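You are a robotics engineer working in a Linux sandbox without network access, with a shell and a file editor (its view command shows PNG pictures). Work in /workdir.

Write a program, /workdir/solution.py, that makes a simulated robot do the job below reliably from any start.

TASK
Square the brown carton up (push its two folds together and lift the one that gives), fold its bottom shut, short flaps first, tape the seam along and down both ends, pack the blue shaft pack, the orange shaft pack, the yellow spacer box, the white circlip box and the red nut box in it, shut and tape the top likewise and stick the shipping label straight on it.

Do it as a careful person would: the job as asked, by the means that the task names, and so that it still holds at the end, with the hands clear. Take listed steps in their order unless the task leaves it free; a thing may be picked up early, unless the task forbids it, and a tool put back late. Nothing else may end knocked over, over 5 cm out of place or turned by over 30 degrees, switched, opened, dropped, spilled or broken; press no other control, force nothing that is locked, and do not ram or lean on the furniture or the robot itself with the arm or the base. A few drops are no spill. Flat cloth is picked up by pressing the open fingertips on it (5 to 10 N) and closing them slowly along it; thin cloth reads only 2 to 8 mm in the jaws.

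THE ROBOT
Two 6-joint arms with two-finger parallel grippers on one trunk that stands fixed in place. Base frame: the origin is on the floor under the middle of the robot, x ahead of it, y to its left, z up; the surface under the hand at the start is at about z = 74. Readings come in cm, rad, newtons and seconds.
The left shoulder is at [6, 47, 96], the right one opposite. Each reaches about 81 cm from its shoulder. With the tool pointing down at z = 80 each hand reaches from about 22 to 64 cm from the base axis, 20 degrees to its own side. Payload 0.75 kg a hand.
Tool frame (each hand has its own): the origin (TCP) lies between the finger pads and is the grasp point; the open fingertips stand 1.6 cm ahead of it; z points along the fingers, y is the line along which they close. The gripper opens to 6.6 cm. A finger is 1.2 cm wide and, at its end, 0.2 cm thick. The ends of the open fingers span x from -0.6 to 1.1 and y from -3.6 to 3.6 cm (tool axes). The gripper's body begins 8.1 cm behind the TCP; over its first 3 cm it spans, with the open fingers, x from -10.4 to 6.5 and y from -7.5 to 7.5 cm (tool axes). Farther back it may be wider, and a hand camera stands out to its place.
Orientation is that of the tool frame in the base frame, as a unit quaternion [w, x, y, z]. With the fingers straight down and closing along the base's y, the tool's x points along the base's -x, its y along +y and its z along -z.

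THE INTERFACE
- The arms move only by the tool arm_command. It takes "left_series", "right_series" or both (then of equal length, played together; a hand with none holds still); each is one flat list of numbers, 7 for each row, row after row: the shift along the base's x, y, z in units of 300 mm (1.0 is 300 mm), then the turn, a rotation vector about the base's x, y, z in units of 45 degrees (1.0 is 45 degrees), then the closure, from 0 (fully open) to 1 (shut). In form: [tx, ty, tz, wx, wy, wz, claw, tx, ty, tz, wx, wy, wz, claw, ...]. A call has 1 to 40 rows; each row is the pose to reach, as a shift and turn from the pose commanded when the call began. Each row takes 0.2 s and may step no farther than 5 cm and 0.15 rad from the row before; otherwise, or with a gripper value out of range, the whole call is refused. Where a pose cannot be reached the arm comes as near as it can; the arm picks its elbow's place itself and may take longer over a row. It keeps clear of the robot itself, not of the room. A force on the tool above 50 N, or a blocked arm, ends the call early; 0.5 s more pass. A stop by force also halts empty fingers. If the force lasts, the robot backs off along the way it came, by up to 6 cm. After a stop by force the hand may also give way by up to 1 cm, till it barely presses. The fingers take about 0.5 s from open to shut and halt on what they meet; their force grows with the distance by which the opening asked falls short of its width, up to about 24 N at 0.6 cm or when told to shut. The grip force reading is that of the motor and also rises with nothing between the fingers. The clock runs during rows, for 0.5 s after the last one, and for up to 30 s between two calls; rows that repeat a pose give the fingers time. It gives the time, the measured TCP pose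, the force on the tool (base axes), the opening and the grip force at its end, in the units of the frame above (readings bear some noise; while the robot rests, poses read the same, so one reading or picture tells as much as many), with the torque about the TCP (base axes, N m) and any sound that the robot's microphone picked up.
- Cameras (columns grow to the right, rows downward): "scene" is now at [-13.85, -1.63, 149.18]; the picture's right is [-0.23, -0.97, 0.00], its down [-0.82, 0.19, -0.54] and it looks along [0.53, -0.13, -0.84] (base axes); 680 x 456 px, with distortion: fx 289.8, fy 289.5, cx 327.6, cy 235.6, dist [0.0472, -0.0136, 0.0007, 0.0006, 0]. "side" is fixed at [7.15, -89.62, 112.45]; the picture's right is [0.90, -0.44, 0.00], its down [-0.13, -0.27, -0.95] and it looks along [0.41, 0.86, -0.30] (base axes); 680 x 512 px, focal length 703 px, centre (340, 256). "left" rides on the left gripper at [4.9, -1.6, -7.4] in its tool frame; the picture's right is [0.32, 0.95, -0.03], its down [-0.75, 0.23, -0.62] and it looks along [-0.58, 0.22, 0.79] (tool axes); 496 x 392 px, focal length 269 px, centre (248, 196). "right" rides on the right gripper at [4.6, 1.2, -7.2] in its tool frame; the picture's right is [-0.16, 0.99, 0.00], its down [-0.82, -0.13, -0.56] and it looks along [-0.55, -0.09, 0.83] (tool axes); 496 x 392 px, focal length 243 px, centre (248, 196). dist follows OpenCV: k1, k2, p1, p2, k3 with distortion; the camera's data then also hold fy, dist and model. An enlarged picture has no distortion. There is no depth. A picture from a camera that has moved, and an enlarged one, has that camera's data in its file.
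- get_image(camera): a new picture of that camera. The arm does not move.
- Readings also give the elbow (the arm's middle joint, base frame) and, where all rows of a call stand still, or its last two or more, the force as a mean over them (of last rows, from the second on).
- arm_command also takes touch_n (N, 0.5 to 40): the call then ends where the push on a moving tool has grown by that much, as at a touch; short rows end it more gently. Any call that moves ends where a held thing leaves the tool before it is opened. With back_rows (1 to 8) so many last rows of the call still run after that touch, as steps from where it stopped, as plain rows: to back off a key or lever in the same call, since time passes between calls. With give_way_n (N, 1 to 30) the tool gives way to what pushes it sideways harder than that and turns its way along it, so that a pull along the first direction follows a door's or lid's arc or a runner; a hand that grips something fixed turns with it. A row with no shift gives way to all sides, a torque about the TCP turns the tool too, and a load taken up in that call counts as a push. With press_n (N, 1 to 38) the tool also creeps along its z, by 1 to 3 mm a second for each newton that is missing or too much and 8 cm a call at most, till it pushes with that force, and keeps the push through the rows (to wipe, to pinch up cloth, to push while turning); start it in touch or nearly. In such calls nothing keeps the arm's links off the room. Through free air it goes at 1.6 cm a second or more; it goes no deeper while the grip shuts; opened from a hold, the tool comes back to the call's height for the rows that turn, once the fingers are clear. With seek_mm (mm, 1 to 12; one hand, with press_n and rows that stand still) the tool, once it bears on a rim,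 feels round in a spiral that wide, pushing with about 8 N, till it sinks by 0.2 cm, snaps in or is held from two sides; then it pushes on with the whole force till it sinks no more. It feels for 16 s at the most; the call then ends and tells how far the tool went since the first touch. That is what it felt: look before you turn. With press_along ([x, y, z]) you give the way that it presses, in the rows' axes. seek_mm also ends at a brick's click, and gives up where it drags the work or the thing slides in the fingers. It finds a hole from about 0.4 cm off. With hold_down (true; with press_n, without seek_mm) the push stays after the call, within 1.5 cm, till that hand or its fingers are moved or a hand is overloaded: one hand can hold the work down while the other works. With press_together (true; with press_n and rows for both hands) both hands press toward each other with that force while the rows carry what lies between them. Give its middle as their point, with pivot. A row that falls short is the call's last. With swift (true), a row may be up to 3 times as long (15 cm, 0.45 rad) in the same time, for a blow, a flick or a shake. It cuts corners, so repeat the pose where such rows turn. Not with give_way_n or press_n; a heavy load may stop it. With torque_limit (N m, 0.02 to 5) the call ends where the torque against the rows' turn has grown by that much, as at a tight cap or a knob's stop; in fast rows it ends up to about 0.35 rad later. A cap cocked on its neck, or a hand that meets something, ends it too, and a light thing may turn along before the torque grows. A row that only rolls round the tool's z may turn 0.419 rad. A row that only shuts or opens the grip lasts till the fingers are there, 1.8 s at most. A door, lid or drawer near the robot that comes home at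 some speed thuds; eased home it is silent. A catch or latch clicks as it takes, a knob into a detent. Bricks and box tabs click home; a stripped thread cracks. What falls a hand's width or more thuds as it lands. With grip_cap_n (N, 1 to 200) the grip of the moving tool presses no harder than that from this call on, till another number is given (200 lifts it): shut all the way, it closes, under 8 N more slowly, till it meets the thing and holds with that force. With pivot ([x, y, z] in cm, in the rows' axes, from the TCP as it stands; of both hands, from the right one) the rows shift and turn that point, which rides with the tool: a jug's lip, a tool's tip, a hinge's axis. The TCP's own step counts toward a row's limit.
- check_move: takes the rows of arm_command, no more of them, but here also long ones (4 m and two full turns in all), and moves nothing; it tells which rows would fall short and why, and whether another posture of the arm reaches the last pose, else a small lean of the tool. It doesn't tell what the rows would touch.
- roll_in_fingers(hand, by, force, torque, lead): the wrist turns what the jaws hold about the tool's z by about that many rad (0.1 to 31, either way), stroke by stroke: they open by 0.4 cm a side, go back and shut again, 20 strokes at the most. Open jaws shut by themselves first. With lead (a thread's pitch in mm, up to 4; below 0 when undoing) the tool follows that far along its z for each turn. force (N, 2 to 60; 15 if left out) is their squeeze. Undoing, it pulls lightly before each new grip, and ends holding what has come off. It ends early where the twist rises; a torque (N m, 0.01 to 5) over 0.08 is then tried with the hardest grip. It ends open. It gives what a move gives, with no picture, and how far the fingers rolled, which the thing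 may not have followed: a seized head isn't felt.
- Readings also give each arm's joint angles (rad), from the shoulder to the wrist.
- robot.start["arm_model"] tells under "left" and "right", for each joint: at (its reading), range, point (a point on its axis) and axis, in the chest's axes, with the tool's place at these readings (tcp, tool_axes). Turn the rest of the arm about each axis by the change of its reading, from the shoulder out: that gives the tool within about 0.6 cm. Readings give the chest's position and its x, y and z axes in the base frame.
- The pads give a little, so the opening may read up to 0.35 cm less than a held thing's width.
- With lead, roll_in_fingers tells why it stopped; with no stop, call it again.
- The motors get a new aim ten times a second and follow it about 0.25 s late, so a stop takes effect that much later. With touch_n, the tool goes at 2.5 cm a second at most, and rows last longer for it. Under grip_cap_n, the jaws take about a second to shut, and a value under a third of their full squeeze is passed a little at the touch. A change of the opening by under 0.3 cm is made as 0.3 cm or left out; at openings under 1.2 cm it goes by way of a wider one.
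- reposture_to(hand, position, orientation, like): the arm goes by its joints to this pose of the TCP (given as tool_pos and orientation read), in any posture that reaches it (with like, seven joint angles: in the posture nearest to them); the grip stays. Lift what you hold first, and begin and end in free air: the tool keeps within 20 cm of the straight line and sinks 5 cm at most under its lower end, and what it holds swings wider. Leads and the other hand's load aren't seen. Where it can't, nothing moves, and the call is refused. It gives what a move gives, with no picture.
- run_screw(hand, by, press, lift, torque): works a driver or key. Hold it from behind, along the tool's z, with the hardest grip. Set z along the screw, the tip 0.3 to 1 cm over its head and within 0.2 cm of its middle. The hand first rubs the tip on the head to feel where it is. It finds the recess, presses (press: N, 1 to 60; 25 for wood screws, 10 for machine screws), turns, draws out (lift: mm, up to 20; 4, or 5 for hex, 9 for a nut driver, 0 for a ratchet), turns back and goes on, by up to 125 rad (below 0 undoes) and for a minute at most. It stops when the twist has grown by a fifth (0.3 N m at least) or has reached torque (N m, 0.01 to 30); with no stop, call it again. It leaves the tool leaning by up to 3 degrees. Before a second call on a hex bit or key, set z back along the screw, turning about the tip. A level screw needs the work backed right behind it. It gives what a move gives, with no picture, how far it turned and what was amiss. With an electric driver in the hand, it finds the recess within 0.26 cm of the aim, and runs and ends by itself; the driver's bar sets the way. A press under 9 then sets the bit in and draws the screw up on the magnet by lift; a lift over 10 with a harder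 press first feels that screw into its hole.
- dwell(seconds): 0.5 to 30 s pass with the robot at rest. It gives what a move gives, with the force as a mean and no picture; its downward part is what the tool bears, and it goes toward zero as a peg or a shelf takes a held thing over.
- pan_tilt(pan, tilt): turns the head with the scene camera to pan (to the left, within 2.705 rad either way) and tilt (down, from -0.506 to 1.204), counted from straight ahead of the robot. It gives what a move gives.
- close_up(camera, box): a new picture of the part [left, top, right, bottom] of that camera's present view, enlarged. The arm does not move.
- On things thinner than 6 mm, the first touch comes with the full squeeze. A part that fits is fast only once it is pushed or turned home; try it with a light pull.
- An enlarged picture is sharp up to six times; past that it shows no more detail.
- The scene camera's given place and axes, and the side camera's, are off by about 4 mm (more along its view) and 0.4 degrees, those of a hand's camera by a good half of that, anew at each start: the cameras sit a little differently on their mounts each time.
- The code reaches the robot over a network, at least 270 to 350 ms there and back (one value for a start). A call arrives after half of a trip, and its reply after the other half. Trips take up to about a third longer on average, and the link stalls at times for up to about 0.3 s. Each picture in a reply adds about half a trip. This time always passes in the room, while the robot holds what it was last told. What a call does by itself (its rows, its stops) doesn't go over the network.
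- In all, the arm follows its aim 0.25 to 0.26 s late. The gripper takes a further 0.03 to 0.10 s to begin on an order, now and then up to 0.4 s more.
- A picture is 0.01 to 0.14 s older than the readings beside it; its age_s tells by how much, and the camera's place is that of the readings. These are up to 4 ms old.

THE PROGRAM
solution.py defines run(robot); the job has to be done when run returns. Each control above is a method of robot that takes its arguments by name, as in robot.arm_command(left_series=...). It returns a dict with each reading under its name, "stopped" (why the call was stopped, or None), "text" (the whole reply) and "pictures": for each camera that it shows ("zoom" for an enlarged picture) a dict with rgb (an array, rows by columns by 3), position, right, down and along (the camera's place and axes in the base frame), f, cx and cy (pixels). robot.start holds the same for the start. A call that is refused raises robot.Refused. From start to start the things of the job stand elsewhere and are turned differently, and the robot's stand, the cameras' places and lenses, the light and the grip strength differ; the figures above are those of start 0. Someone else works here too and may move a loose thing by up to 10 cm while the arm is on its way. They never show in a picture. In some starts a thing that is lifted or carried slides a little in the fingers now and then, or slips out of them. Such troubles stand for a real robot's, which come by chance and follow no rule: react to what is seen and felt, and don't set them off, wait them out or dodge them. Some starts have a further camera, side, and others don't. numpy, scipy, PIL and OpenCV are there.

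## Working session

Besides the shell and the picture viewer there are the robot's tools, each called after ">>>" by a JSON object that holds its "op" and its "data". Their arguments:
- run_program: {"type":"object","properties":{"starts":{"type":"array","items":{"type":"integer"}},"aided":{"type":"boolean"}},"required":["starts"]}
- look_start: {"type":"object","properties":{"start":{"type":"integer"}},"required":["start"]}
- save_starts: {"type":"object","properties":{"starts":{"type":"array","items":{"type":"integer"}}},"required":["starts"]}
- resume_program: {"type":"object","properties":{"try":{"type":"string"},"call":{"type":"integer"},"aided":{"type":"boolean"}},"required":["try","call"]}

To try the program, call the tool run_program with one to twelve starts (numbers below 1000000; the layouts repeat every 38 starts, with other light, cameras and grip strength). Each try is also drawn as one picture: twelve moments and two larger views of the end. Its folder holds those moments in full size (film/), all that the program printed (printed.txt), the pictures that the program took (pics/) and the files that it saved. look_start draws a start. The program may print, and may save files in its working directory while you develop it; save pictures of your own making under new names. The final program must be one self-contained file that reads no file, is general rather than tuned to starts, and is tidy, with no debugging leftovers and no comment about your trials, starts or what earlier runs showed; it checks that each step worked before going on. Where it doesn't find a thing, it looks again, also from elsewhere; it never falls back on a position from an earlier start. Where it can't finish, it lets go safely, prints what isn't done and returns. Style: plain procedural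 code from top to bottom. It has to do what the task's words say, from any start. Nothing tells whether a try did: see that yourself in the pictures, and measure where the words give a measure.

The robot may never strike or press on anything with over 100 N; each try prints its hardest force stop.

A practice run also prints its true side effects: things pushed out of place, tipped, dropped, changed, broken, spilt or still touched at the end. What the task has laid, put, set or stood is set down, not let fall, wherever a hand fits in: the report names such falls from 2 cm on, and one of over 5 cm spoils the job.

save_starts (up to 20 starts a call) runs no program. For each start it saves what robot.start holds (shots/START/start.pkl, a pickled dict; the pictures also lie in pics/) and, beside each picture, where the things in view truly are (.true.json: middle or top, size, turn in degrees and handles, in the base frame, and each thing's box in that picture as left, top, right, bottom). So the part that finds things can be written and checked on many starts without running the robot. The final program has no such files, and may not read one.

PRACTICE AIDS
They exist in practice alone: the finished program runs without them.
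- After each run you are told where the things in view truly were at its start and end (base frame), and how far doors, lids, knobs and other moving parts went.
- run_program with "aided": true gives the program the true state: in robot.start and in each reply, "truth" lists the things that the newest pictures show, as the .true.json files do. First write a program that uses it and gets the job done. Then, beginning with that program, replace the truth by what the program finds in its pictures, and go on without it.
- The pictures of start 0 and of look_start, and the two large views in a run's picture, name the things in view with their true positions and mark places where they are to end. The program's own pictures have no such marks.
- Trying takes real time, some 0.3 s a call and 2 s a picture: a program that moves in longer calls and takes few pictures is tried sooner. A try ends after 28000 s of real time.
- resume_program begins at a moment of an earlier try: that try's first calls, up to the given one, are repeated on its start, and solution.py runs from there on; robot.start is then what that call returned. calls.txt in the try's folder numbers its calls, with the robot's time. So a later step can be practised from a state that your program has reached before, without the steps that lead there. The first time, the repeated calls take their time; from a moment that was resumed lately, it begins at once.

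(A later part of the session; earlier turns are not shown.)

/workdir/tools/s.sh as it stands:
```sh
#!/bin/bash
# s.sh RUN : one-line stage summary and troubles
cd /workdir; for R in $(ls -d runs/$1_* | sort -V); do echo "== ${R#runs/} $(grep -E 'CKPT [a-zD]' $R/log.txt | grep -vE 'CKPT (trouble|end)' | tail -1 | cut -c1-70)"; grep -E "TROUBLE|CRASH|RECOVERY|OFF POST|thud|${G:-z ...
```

>>> {"op": "run_program", "data": {"starts": [3,7,10,12,19,23], "aided": true}}

```text
start 3: the program ran to its end; ended at 574 s after 242 calls; force stops 0; side effects: none; picture: runs/088_start3/film.png
truly, at the start (base frame, cm): brown carton middle [44.3, -4.4, 75.3], turned -93.0 degrees; blue shaft pack middle [66.6, -18.9, 76.3], turned 105.0 degrees; brown carton inside top [39.9, -4.1, 83.4], turned -93.0 degrees; orange shaft pack middle [64.2, 7.1, 76.3], turned 109.0 degrees; yellow spacer box middle [43.3, 18.3, 76.8], turned 49.0 degrees; white circlip box middle [54.3, 20.8, 76.8], turned -101.0 degrees; red nut box middle [32.0, 27.3, 76.8], turned -105.0 degrees; shipping label middle [67.1, 27.7, 82.4], turned -81.0 degrees; brown carton front bottom flap middle [35.2, -3.9, 75.3], turned to 0.0 degrees (shut 90.0, open 0.0); brown carton left bottom flap middle [35.8, 1.6, 75.9], turned to 0.0 degrees (shut 90.0, open 0.0); brown carton back bottom flap middle [34.4, -19.9, 76.2], turned to 0.0 degrees (shut 90.0, open 0.0); brown carton left wall middle [44.6, 1.1, 75.9], turned to 2.0 degrees (shut 90.0, open 0.0); label feeder middle [69.6, 28.1, 78.6], turned -81.0 degrees; brown carton left top flap middle [53.3, 0.7, 75.9], turned to 0.0 degrees (shut 90.0, open 0.0); brown carton back wall middle [43.6, -20.3, 76.2], turned to 178.0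 degrees (shut 90.0, open 0.0); brown carton right bottom flap middle [34.6, -25.4, 75.5], turned to -0.0 degrees (shut 90.0, open 0.0)
truly, at the end (base frame, cm): brown carton middle [43.9, -10.8, 75.3], turned -84.0 degrees; blue shaft pack middle [66.6, -18.9, 76.3], turned 105.0 degrees; brown carton inside top [39.5, -11.2, 83.4], turned -84.0 degrees; orange shaft pack middle [64.2, 7.1, 76.3], turned 109.0 degrees; yellow spacer box middle [29.0, 36.9, 76.8], turned -90.0 degrees; white circlip box middle [54.3, 20.8, 76.8], turned -101.0 degrees; red nut box middle [32.0, 27.3, 76.8], turned -105.0 degrees; shipping label middle [67.1, 27.7, 82.4], turned -81.0 degrees; brown carton left bottom flap middle [33.9, 2.1, 83.5], turned to 0.0 degrees (shut 90.0, open 0.0); brown carton left wall middle [42.6, 3.0, 83.5], turned to 90.9 degrees (shut 90.0, open 0.0); brown carton back bottom flap middle [34.8, -11.4, 91.6], turned to 0.0 degrees (shut 90.0, open 0.0); brown carton back wall middle [43.9, -10.5, 91.6], turned to 89.1 degrees (shut 90.0, open 0.0); brown carton front bottom flap middle [34.8, -11.7, 75.3], turned to 0.1 degrees (shut 90.0, open 0.0); brown carton left top flap middle [51.3, 3.8, 83.5], turned to -0.0 degrees (shut 90.0, open 0.0); brown carton back top flap middle [53.0, -9.6, 91.6], turned to 0.0 degrees (shut 90.0, open 0.0); brown carton right bottom flap middle [36.5, -25.1, 83.4], turned to -0.0 degrees (shut 90.0, open 0.0)
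truly, parts that move: brown carton front bottom flap turns from 90 (shut) to 0 (open) degrees: 0 at the start, 0 to 0.1 on the way, 0.1 at the end; brown carton left bottom flap turns from 90 (shut) to 0 (open) degrees: 0 at the start, 0 to 0 on the way, 0 at the end; brown carton back bottom flap turns from 90 (shut) to 0 (open) degrees: 0 at the start, 0 to 0 on the way, 0 at the end; brown carton left wall turns from 90 (shut) to 0 (open) degrees: 2 at the start, 2 to 99 on the way, 90.9 at the end; brown carton left top flap turns from 90 (shut) to 0 (open) degrees: 0 at the start, 0 to 0 on the way, -0 at the end; brown carton back wall turns from 90 (shut) to 0 (open) degrees: 178 at the start, 45 to 178 on the way, 89.1 at the end; brown carton right bottom flap turns from 90 (shut) to 0 (open) degrees: -0 at the start, -0 to -0 on the way, -0 at the end; brown carton right wall turns from 90 (shut) to 0 (open) degrees: 2 at the start, 2 to 135 on the way, 90.9 at the end
Trouble in standing it on its top: a pose was out of reach.
Trouble in standing it on its top: a pose was out of reach.
Trouble in standing it on its top: a pose was out of reach.

start 7: the program ran to its end; ended at 691 s after 313 calls; force stops 0; side effects: none; picture: runs/088_start7/film.png
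truly, at the start (base frame, cm): brown carton middle [42.6, -2.1, 75.2], turned -80.0 degrees; blue shaft pack middle [63.1, 11.5, 76.3], turned -101.0 degrees; brown carton inside top [38.2, -2.8, 83.4], turned -80.0 degrees; orange shaft pack middle [60.9, -18.2, 76.3], turned -83.0 degrees; yellow spacer box middle [34.7, 27.1, 76.8], turned -33.0 degrees; white circlip box middle [43.4, 21.6, 76.8], turned 72.0 degrees; red nut box middle [38.6, 35.6, 76.8], turned -74.0 degrees; shipping label middle [55.6, 32.4, 82.4], turned -58.0 degrees; brown carton front bottom flap middle [33.6, -3.6, 75.2], turned to 0.0 degrees (shut 90.0, open 0.0); brown carton left bottom flap middle [33.1, 1.9, 75.9], turned to 0.0 degrees (shut 90.0, open 0.0); label feeder middle [57.8, 33.7, 78.6], turned -58.0 degrees; brown carton back bottom flap middle [36.3, -19.4, 76.2], turned to 0.0 degrees (shut 90.0, open 0.0); brown carton left wall middle [41.7, 3.4, 75.9], turned to 2.0 degrees (shut 90.0, open 0.0); brown carton back wall middle [45.3, -17.8, 76.2], turned to 178.0 degrees (shut 90.0, open 0.0); brown carton right bottom flap middle [37.7, -24.7, 75.5], turned to -0.0 degrees (shut 90.0, open 0.0); brown carton right wall middle [46.3, -23.3, 75.5], turned to 2.0 degrees (shut 90.0, open 0.0)
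truly, at the end (base frame, cm): brown carton middle [30.6, -28.1, 88.2], turned -27.0 degrees; blue shaft pack middle [63.1, 11.5, 76.3], turned -101.0 degrees; brown carton inside top [34.3, -20.8, 92.7], turned -27.0 degrees; orange shaft pack middle [61.2, -18.1, 76.3], turned -82.0 degrees; yellow spacer box middle [34.7, 27.1, 76.8], turned -33.0 degrees; white circlip box middle [43.4, 21.6, 76.8], turned 72.0 degrees; red nut box middle [38.6, 35.6, 76.8], turned -74.0 degrees; shipping label middle [55.6, 32.4, 82.4], turned -58.0 degrees; brown carton left bottom flap middle [25.8, -16.5, 93.1], turned to 87.0 degrees (shut 90.0, open 0.0); brown carton left wall middle [22.2, -14.6, 88.2], turned to 89.2 degrees (shut 90.0, open 0.0); brown carton back bottom flap middle [37.4, -15.2, 96.9], turned to 25.8 degrees (shut 90.0, open 0.0); brown carton left top flap middle [22.2, -14.6, 79.5], turned to -0.0 degrees (shut 90.0, open 0.0); brown carton back wall middle [38.2, -13.6, 88.2], turned to 90.8 degrees (shut 90.0, open 0.0); brown carton front bottom flap middle [31.8, -25.7, 96.4], turned to 40.1 degrees (shut 90.0, open 0.0); brown carton back top flap middle [38.2, -13.7, 79.1], turned to 1.1 degrees (shut 90.0, open 0.0); brown carton right bottom flap middle [43.0, -25.2, 93.2], turned to 85.4 degrees (shut 90.0, open 0.0)
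truly, parts that move: brown carton front bottom flap turns from 90 (shut) to 0 (open) degrees: 0 at the start, 0 to 71.5 on the way, 40.1 at the end; brown carton left bottom flap turns from 90 (shut) to 0 (open) degrees: 0 at the start, -14.9 to 113.8 on the way, 87 at the end; brown carton back bottom flap turns from 90 (shut) to 0 (open) degrees: 0 at the start, 0 to 53.5 on the way, 25.8 at the end; brown carton left wall turns from 90 (shut) to 0 (open) degrees: 2 at the start, 2 to 98.9 on the way, 89.2 at the end; brown carton back wall turns from 90 (shut) to 0 (open) degrees: 178 at the start, 45 to 178 on the way, 90.8 at the end; brown carton right bottom flap turns from 90 (shut) to 0 (open) degrees: -0 at the start, -10.5 to 110 on the way, 85.4 at the end; brown carton right wall turns from 90 (shut) to 0 (open) degrees: 2 at the start, 2 to 135 on the way, 89.2 at the end; brown carton front top flap turns from 90 (shut) to 0 (open) degrees: 0 at the start, 0 to 0.2 on the way, 0.2 at the end
Trouble in shutting and taping its bottom: the carton is not as expected.
Trouble in shutting and taping its bottom: the right arm does not reach.
Trouble in shutting and taping its bottom: the right arm does not reach.

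start 10: the program ran to its end; ended at 961 s after 501 calls; force stops 0; side effects: none; picture: runs/088_start10/film.png
truly, at the start (base frame, cm): brown carton middle [42.1, -16.6, 74.5], turned -120.0 degrees; blue shaft pack middle [55.9, -40.1, 75.6], turned -108.0 degrees; brown carton inside top [38.3, -14.4, 82.7], turned -120.0 degrees; orange shaft pack middle [61.4, -14.3, 75.6], turned -104.0 degrees; yellow spacer box middle [37.3, 18.6, 76.0], turned -66.0 degrees; white circlip box middle [33.8, 9.3, 76.0], turned -10.0 degrees; red nut box middle [46.0, 9.0, 76.0], turned 86.0 degrees; shipping label middle [59.4, 18.9, 81.7], turned -102.0 degrees; brown carton back wall middle [34.1, -30.5, 75.5], turned to 178.0 degrees (shut 90.0, open 0.0); brown carton left bottom flap middle [37.4, -7.5, 75.2], turned to 0.0 degrees (shut 90.0, open 0.0); brown carton back top flap middle [42.0, -35.1, 75.5], turned to 0.0 degrees (shut 90.0, open 0.0); brown carton front top flap middle [50.0, -21.3, 74.5], turned to 0.0 degrees (shut 90.0, open 0.0); brown carton back bottom flap middle [26.2, -25.9, 75.5], turned to 0.0 degrees (shut 90.0, open 0.0); brown carton left wall middle [44.9, -11.9, 75.2], turned to 2.0 degrees (shut 90.0, open 0.0); brown carton left top flap middle [52.5, -16.3, 75.2], turned to 0.0 degrees (shut 90.0, open 0.0); brown carton front bottom flap middle [34.2, -12.0, 74.5], turned to 0.0 degrees (shut 90.0, open 0.0)
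truly, at the end (base frame, cm): brown carton middle [42.1, -16.6, 74.5], turned -120.0 degrees; blue shaft pack middle [55.9, -40.1, 75.6], turned -108.0 degrees; brown carton inside top [38.3, -14.4, 82.7], turned -120.0 degrees; orange shaft pack middle [61.4, -14.3, 75.6], turned -104.0 degrees; yellow spacer box middle [37.3, 18.6, 76.0], turned -66.0 degrees; white circlip box middle [33.8, 9.3, 76.0], turned -10.0 degrees; red nut box middle [46.0, 9.0, 76.0], turned 86.0 degrees; shipping label middle [59.4, 18.9, 81.7], turned -102.0 degrees; red tape gun middle [35.9, -61.5, 77.1], turned -57.0 degrees
truly, parts that move: brown carton back wall turns from 90 (shut) to 0 (open) degrees: 178 at the start, 178 to 178 on the way, 178 at the end; brown carton left bottom flap turns from 90 (shut) to 0 (open) degrees: 0 at the start, 0 to 0 on the way, 0 at the end; brown carton back top flap turns from 90 (shut) to 0 (open) degrees: 0 at the start, 0 to 0 on the way, 0 at the end; brown carton front top flap turns from 90 (shut) to 0 (open) degrees: 0 at the start, 0 to 0 on the way, 0 at the end; brown carton back bottom flap turns from 90 (shut) to 0 (open) degrees: 0 at the start, 0 to 0 on the way, 0 at the end; brown carton left wall turns from 90 (shut) to 0 (open) degrees: 2 at the start, 2 to 2 on the way, 2 at the end; brown carton left top flap turns from 90 (shut) to 0 (open) degrees: 0 at the start, 0 to 0 on the way, 0 at the end; brown carton front bottom flap turns from 90 (shut) to 0 (open) degrees: 0 at the start, 0 to 0 on the way, 0 at the end
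Trouble in finding the things: the left arm does not reach.
Trouble in finding the things: the left arm does not reach.
Trouble in finding the things: the left arm does not reach.

start 12: the program ran to its end; ended at 1421 s after 660 calls; force stops 0; side effects: none; picture: runs/088_start12/film.png
truly, at the start (base frame, cm): brown carton middle [41.9, -8.7, 74.7], turned -103.0 degrees; blue shaft pack middle [56.8, -33.9, 75.7], turned 77.0 degrees; brown carton inside top [37.5, -7.7, 82.9], turned -103.0 degrees; orange shaft pack middle [61.0, -3.9, 75.7], turned 74.0 degrees; yellow spacer box middle [48.1, 18.1, 76.2], turned -107.0 degrees; white circlip box middle [31.9, 14.9, 76.2], turned -102.0 degrees; red nut box middle [39.8, 29.0, 76.2], turned -145.0 degrees; shipping label middle [58.9, 21.2, 81.9], turned -103.0 degrees; brown carton back wall middle [38.2, -24.3, 75.7], turned to 178.0 degrees (shut 90.0, open 0.0); brown carton back bottom flap middle [29.3, -22.2, 75.7], turned to 0.0 degrees (shut 90.0, open 0.0); brown carton back top flap middle [47.1, -26.4, 75.7], turned to 0.0 degrees (shut 90.0, open 0.0); brown carton front bottom flap middle [33.0, -6.6, 74.7], turned to 0.0 degrees (shut 90.0, open 0.0); brown carton left wall middle [43.1, -3.4, 75.4], turned to 2.0 degrees (shut 90.0, open 0.0); brown carton front top flap middle [50.8, -10.8, 74.7], turned to 0.0 degrees (shut 90.0, open 0.0); brown carton left bottom flap middle [34.6, -1.4, 75.4], turned to 0.0 degrees (shut 90.0, open 0.0); brown carton left top flap middle [51.7, -5.4, 75.4], turned to 0.0 degrees (shut 90.0, open 0.0)
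truly, at the end (base frame, cm): brown carton middle [62.6, -60.6, 87.5], turned 30.0 degrees; blue shaft pack middle [69.8, -42.3, 75.7], turned 119.0 degrees; brown carton inside top [58.5, -53.5, 92.0], turned 30.0 degrees; orange shaft pack middle [61.0, -3.9, 75.7], turned 74.0 degrees; yellow spacer box middle [43.8, 20.3, 76.2], turned 1.0 degrees; white circlip box middle [48.2, 33.2, 76.2], turned 121.0 degrees; red nut box middle [39.8, 29.0, 76.2], turned -145.0 degrees; shipping label middle [58.9, 21.2, 81.9], turned -103.0 degrees; brown carton left bottom flap middle [50.3, -58.2, 92.2], turned to 89.9 degrees (shut 90.0, open 0.0); brown carton left wall middle [46.7, -60.2, 87.5], turned to 89.1 degrees (shut 90.0, open 0.0); brown carton back bottom flap middle [56.6, -49.8, 92.6], turned to 90.1 degrees (shut 90.0, open 0.0); brown carton front bottom flap middle [60.5, -57.0, 92.6], turned to 90.1 degrees (shut 90.0, open 0.0); brown carton back wall middle [54.6, -46.3, 87.5], turned to 90.9 degrees (shut 90.0, open 0.0); brown carton right bottom flap middle [66.9, -48.6, 92.2], turned to 89.9 degrees (shut 90.0, open 0.0); brown carton left top flap middle [46.7, -60.2, 78.8], turned to -0.5 degrees (shut 90.0, open 0.0); red tape gun middle [32.9, -65.9, 77.2], turned -53.0 degrees
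truly, parts that move: brown carton back wall turns from 90 (shut) to 0 (open) degrees: 178 at the start, 45 to 178 on the way, 90.9 at the end; brown carton back bottom flap turns from 90 (shut) to 0 (open) degrees: 0 at the start, -0.2 to 90.3 on the way, 90.1 at the end; brown carton back top flap turns from 90 (shut) to 0 (open) degrees: 0 at the start, -1.5 to 2.9 on the way, -1 at the end; brown carton front bottom flap turns from 90 (shut) to 0 (open) degrees: 0 at the start, 0 to 90.3 on the way, 90.1 at the end; brown carton left wall turns from 90 (shut) to 0 (open) degrees: 2 at the start, 2 to 98.9 on the way, 89.1 at the end; brown carton front top flap turns from 90 (shut) to 0 (open) degrees: 0 at the start, -0.4 to 1.8 on the way, 1.5 at the end; brown carton left bottom flap turns from 90 (shut) to 0 (open) degrees: 0 at the start, -14.3 to 104.3 on the way, 89.9 at the end; brown carton left top flap turns from 90 (shut) to 0 (open) degrees: 0 at the start, -0.5 to 1.4 on the way, -0.5 at the end
Trouble in shutting and taping its bottom: a pose was out of reach.
While clearing the hands: a pose was out of reach.
While clearing the hands: a pose was out of reach.
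Trouble in shutting and taping its bottom: a pose was out of reach.
While clearing the hands: a pose was out of reach.
While clearing the hands: a pose was out of reach.
Trouble in shutting and taping its bottom: the carton is not as expected.

start 19: the program ran to its end; ended at 930 s after 499 calls; force stops 0; side effects: none; picture: runs/088_start19/film.png
truly, at the start (base frame, cm): brown carton middle [44.0, -22.2, 75.2], turned -111.0 degrees; blue shaft pack middle [67.8, -17.3, 76.2], turned -114.0 degrees; brown carton inside top [39.8, -20.6, 83.3], turned -111.0 degrees; orange shaft pack middle [58.6, -42.1, 76.2], turned -92.0 degrees; yellow spacer box middle [34.0, 0.0, 76.8], turned -98.0 degrees; white circlip box middle [43.8, 18.2, 76.6], turned -158.0 degrees; red nut box middle [44.5, 9.2, 76.6], turned -81.0 degrees; shipping label middle [59.4, 11.2, 82.3], turned -79.0 degrees; brown carton back bottom flap middle [29.8, -33.9, 76.1], turned to 0.0 degrees (shut 90.0, open 0.0); brown carton back wall middle [38.4, -37.1, 76.1], turned to 178.0 degrees (shut 90.0, open 0.0); brown carton front bottom flap middle [35.5, -19.0, 75.2], turned to 0.0 degrees (shut 90.0, open 0.0); brown carton back top flap middle [46.9, -40.4, 76.1], turned to 0.0 degrees (shut 90.0, open 0.0); brown carton left bottom flap middle [37.8, -13.9, 75.8], turned to 0.0 degrees (shut 90.0, open 0.0); brown carton left wall middle [45.9, -17.0, 75.8], turned to 2.0 degrees (shut 90.0, open 0.0); brown carton front top flap middle [52.6, -25.4, 75.2], turned to 0.0 degrees (shut 90.0, open 0.0); brown carton left top flap middle [54.1, -20.1, 75.8], turned to 0.0 degrees (shut 90.0, open 0.0)
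truly, at the end (base frame, cm): brown carton middle [44.0, -22.2, 75.2], turned -111.0 degrees; blue shaft pack middle [67.8, -17.3, 76.2], turned -114.0 degrees; brown carton inside top [39.8, -20.6, 83.3], turned -111.0 degrees; orange shaft pack middle [58.6, -42.1, 76.2], turned -92.0 degrees; yellow spacer box middle [34.0, 0.0, 76.8], turned -98.0 degrees; white circlip box middle [43.8, 18.2, 76.6], turned -158.0 degrees; red nut box middle [44.5, 9.2, 76.6], turned -81.0 degrees; shipping label middle [59.4, 11.2, 82.3], turned -79.0 degrees; red tape gun middle [41.3, -64.2, 77.7], turned 35.0 degrees
truly, parts that move: brown carton back bottom flap turns from 90 (shut) to 0 (open) degrees: 0 at the start, 0 to 0 on the way, 0 at the end; brown carton back wall turns from 90 (shut) to 0 (open) degrees: 178 at the start, 178 to 178 on the way, 178 at the end; brown carton front bottom flap turns from 90 (shut) to 0 (open) degrees: 0 at the start, 0 to 0 on the way, 0 at the end; brown carton back top flap turns from 90 (shut) to 0 (open) degrees: 0 at the start, 0 to 0 on the way, 0 at the end; brown carton left bottom flap turns from 90 (shut) to 0 (open) degrees: 0 at the start, 0 to 0 on the way, 0 at the end; brown carton left wall turns from 90 (shut) to 0 (open) degrees: 2 at the start, 2 to 2 on the way, 2 at the end; brown carton front top flap turns from 90 (shut) to 0 (open) degrees: 0 at the start, 0 to 0 on the way, 0 at the end; brown carton left top flap turns from 90 (shut) to 0 (open) degrees: 0 at the start, 0 to 0 on the way, 0 at the end
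Trouble in finding the things: the left arm does not reach.
Trouble in finding the things: the left arm does not reach.
Trouble in finding the things: the left arm does not reach.

start 23: the program ran to its end; ended at 1582 s after 659 calls; force stops 0; side effects: none; picture: runs/088_start23/film.png
truly, at the start (base frame, cm): brown carton middle [35.7, -3.5, 74.0], turned -93.0 degrees; blue shaft pack middle [53.2, -27.7, 75.0], turned -88.0 degrees; brown carton inside top [31.3, -3.3, 82.2], turned -93.0 degrees; orange shaft pack middle [56.5, 6.9, 75.0], turned 76.0 degrees; yellow spacer box middle [31.8, 19.6, 75.6], turned 159.0 degrees; white circlip box middle [31.5, 32.9, 75.6], turned -97.0 degrees; red nut box middle [48.6, 15.9, 75.7], turned 86.0 degrees; shipping label middle [44.4, 34.0, 81.1], turned -86.0 degrees; brown carton back wall middle [35.0, -19.5, 74.9], turned to 178.0 degrees (shut 90.0, open 0.0); brown carton back bottom flap middle [25.9, -19.1, 74.9], turned to 0.0 degrees (shut 90.0, open 0.0); brown carton front bottom flap middle [26.6, -3.1, 74.0], turned to 0.0 degrees (shut 90.0, open 0.0); brown carton left wall middle [36.0, 2.0, 74.7], turned to 2.0 degrees (shut 90.0, open 0.0); brown carton back top flap middle [44.1, -19.9, 74.9], turned to 0.0 degrees (shut 90.0, open 0.0); brown carton front top flap middle [44.8, -3.9, 74.0], turned to 0.0 degrees (shut 90.0, open 0.0); brown carton left bottom flap middle [27.2, 2.4, 74.7], turned to 0.0 degrees (shut 90.0, open 0.0); brown carton right wall middle [34.7, -25.0, 74.3], turned to 2.0 degrees (shut 90.0, open 0.0)
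truly, at the end (base frame, cm): brown carton middle [43.4, -10.4, 79.0], turned -52.0 degrees; blue shaft pack middle [39.2, -13.8, 75.9], turned 127.0 degrees; brown carton inside top [37.0, -15.4, 74.6], turned -52.0 degrees; orange shaft pack middle [34.9, -16.7, 75.9], turned 128.0 degrees; yellow spacer box middle [42.1, -21.8, 79.3], turned -52.0 degrees; white circlip box middle [31.3, -7.4, 79.8], turned -53.0 degrees; red nut box middle [36.6, -15.1, 79.3], turned -52.0 degrees; shipping label middle [39.9, -13.2, 84.3], turned -142.0 degrees; red tape gun middle [40.4, -50.3, 76.5], turned 31.0 degrees
truly, parts that move: brown carton back wall turns from 90 (shut) to 0 (open) degrees: 178 at the start, 45 to 178 on the way, 87.9 at the end; brown carton back bottom flap turns from 90 (shut) to 0 (open) degrees: 0 at the start, 0 to 90.3 on the way, 90 at the end; brown carton front bottom flap turns from 90 (shut) to 0 (open) degrees: 0 at the start, 0 to 90.3 on the way, 90 at the end; brown carton left wall turns from 90 (shut) to 0 (open) degrees: 2 at the start, 2 to 100.6 on the way, 92.1 at the end; brown carton back top flap turns from 90 (shut) to 0 (open) degrees: 0 at the start, -9.5 to 90.3 on the way, 90.2 at the end; brown carton front top flap turns from 90 (shut) to 0 (open) degrees: 0 at the start, -9.8 to 90.3 on the way, 90.3 at the end; brown carton left bottom flap turns from 90 (shut) to 0 (open) degrees: 0 at the start, -9.6 to 105.3 on the way, 89.7 at the end; brown carton right wall turns from 90 (shut) to 0 (open) degrees: 2 at the start, 2 to 135 on the way, 92.1 at the end
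Trouble in packing the white circlip box: the white circlip box is not in the jaws.
```

```bash
cd /workdir; cat /tmp/all.txt | cut -c1-220 | head -80; tools/s.sh 088 | cut -c1-220
```

```text
[0] 0 ok 1032 365 8.6;
[1] 1 ok 1070 377 8.6;
[2] 2 ok 1054 376 10.2;
[3] 3 ok 1052 376 10.0;
[4] 4 ok 1134 407 45.1;
[5] 5 ok 1074 380 40.2;
[6] 6 ok 1054 378 44.3;
[7] 7 ok 1039 365 43.9;
[8] 8 ok 1081 384 13.2;
[9] 9 ok 1067 380 13.0;
[10] squaring the 0.89 (36 40) -1.50 25 -99.00 0;squaring the 2.16 (20 20) -0.74 25 1.03 2;squaring the 1.96 (30 40) 1.56 29 -99.00 0;squaring the 1.75 (36 40) 0.18 25 -99.00 0;10 ok 1104 406 15.7;
[11] 11 ok 1050 376 14.8;
[12] 12 ok 1005 360 9.7;
[13] 13 ok 1111 385 11.3;
[14] 14 ok 981 347 7.7;
[15] 15 ok 1060 376 10.3;
[16] 16 ok 1017 365 10.7;
[17] 17 ok 1104 384 9.9;
[18] 18 ok 1066 385 10.2;
[19] squaring the -99.00 (20 0) 2.91 33 -99.00 0;squaring the 2.14 (30 40) 2.47 33 -1.28 0;19 ok 1125 403 10.0;
[20] 20 TROUBLE the right arm does not reach ['seal:115', 'put_down:104', 'travel:525'];
[21] 21 ok 1141 404 23.5;
[22] 22 ok 1099 395 107.0;
[23] 23 ok 1055 370 9.4;
[24] squaring the 1.56 (25 40) -1.70 25 -99.00 0;24 ok 1115 401 10.6;
[25] 25 ok 1128 405 84.5;
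[26] 26 TROUBLE the orange is out of reach ['pack:294', 'draw_nearer:198', 'cleared_drawing_plan:193'];
[27] 27 ok 1038 368 39.5;
[28] 28 ok 1019 359 11.2;
[29] 29 ok 1037 371 13.1;
[30] 30 ok 985 345 9.7;
[31] 31 ok 1016 361 12.0;
[32] 32 ok 1036 363 10.7;
[33] 33 ok 1076 388 20.9;
[34] 34 ok 1036 363 18.7;
[35] 35 ok 987 348 17.2;
[36] 36 TROUBLE a box is in the carton's way ['make_room:279'];
[37] squaring the 0.41 (36 40) 0.76 25 -99.00 0;37 ok 1131 409 11.2;
== 088_start3 186 CKPT standing it on its top t 387.20 cpu 47.15
191 TROUBLE a pose was out of reach (<lambda>:2286 carry_by_flaps:1409 come_to_carton:1364 travel:526 travel_to_posture:511 follow:365)
207 TROUBLE a pose was out of reach (<lambda>:2286 carry_by_flaps:1409 come_to_carton:1364 travel:526 travel_to_posture:511 follow:365)
223 TROUBLE a pose was out of reach (<lambda>:2286 carry_by_flaps:1409 come_to_carton:1364 travel:526 travel_to_posture:511 follow:365)
242 TROUBLE a pose was out of reach (<lambda>:2286 carry_by_flaps:1409 come_to_carton:1364 travel:526 travel_to_posture:511 follow:365)
242 CRASH Trouble a pose was out of reach (job:2408 run:2304 dev_trouble:2397 run:2300 <lambda>:2286 carry_by_flaps:1409 come_to_carton:1364 travel:526 travel_to_posture:511 follow:365)
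== 088_start7 220 CKPT shutting and taping its bottom t 463.40 cpu 63.90
251 TROUBLE the carton is not as expected (seal:1749 fold_shut:1520 see_shut:1350 see_standing:1341 fit_carton:1126)
281 TROUBLE the right arm does not reach (seal:1749 fold_shut:1514 press_long_flaps_down:1500 move:453)
299 TROUBLE the right arm does not reach (seal:1749 fold_shut:1512 draw_long_flaps_over:1480 come_to_carton:1364 travel:525)
313 TROUBLE the right arm does not reach (seal:1749 fold_shut:1512 draw_long_flaps_over:1480 come_to_carton:1364 travel:525)
313 CRASH Trouble the right arm does not reach (job:2408 run:2304 dev_trouble:2397 run:2300 seal:1749 fold_shut:1512 draw_long_flaps_over:1480 come_to_carton:1364 travel:525)
== 088_start10 
122 TROUBLE the left arm does not reach (survey:1094 feel_table:1043 travel:525)
249 TROUBLE the left arm does not reach (survey:1094 feel_table:1043 travel:525)
375 TROUBLE the left arm does not reach (survey:1094 feel_table:1043 travel:525)
501 TROUBLE the left arm does not reach (survey:1094 feel_table:1043 travel:525)
501 CRASH Trouble the left arm does not reach (job:2408 run:2304 dev_trouble:2397 run:2300 survey:1094 feel_table:1043 travel:525)
== 088_start12 246 CKPT shutting and taping its bottom t 516.60 cpu 52.76
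333 TROUBLE a pose was out of reach (seal:1754 put_down:1631 move:454 follow:365)
338 RECOVERY a pose was out of reach
343 RECOVERY a pose was out of reach
414 TROUBLE a pose was out of reach (seal:1754 put_down:1631 move:454 follow:365)
419 RECOVERY a pose was out of reach
424 RECOVERY a pose was out of reach
647 TROUBLE the carton is not as expected (seal:1756 held_shut:1355 see_standing:1341 fit_carton:1126)
660 TROUBLE the carton is not as expected (seal:1749 fold_shut:1507 held_shut:1355 see_standing:1341 fit_carton:1126)
660 CRASH Trouble the carton is not as expected (job:2408 run:2304 dev_trouble:2397 run:2300 seal:1749 fold_shut:1507 held_shut:1355 see_standing:1341 fit_carton:1126)
== 088_start19 
121 TROUBLE the left arm does not reach (survey:1094 feel_table:1043 travel:525)
247 TROUBLE the left arm does not reach (survey:1094 feel_table:1043 travel:525)
373 TROUBLE the left arm does not reach (survey:1094 feel_table:1043 travel:525)
499 TROUBLE the left arm does not reach (survey:1094 feel_table:1043 travel:525)
499 CRASH Trouble the left arm does not reach (job:2408 run:2304 dev_trouble:2397 run:2300 survey:1094 feel_table:1043 travel:525)
== 088_start23 659 CKPT DONE t 1579.80 cpu 109.33
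461 TROUBLE the white circlip box is not in the jaws (pack:2111 take:1577 close_on:1564)
```

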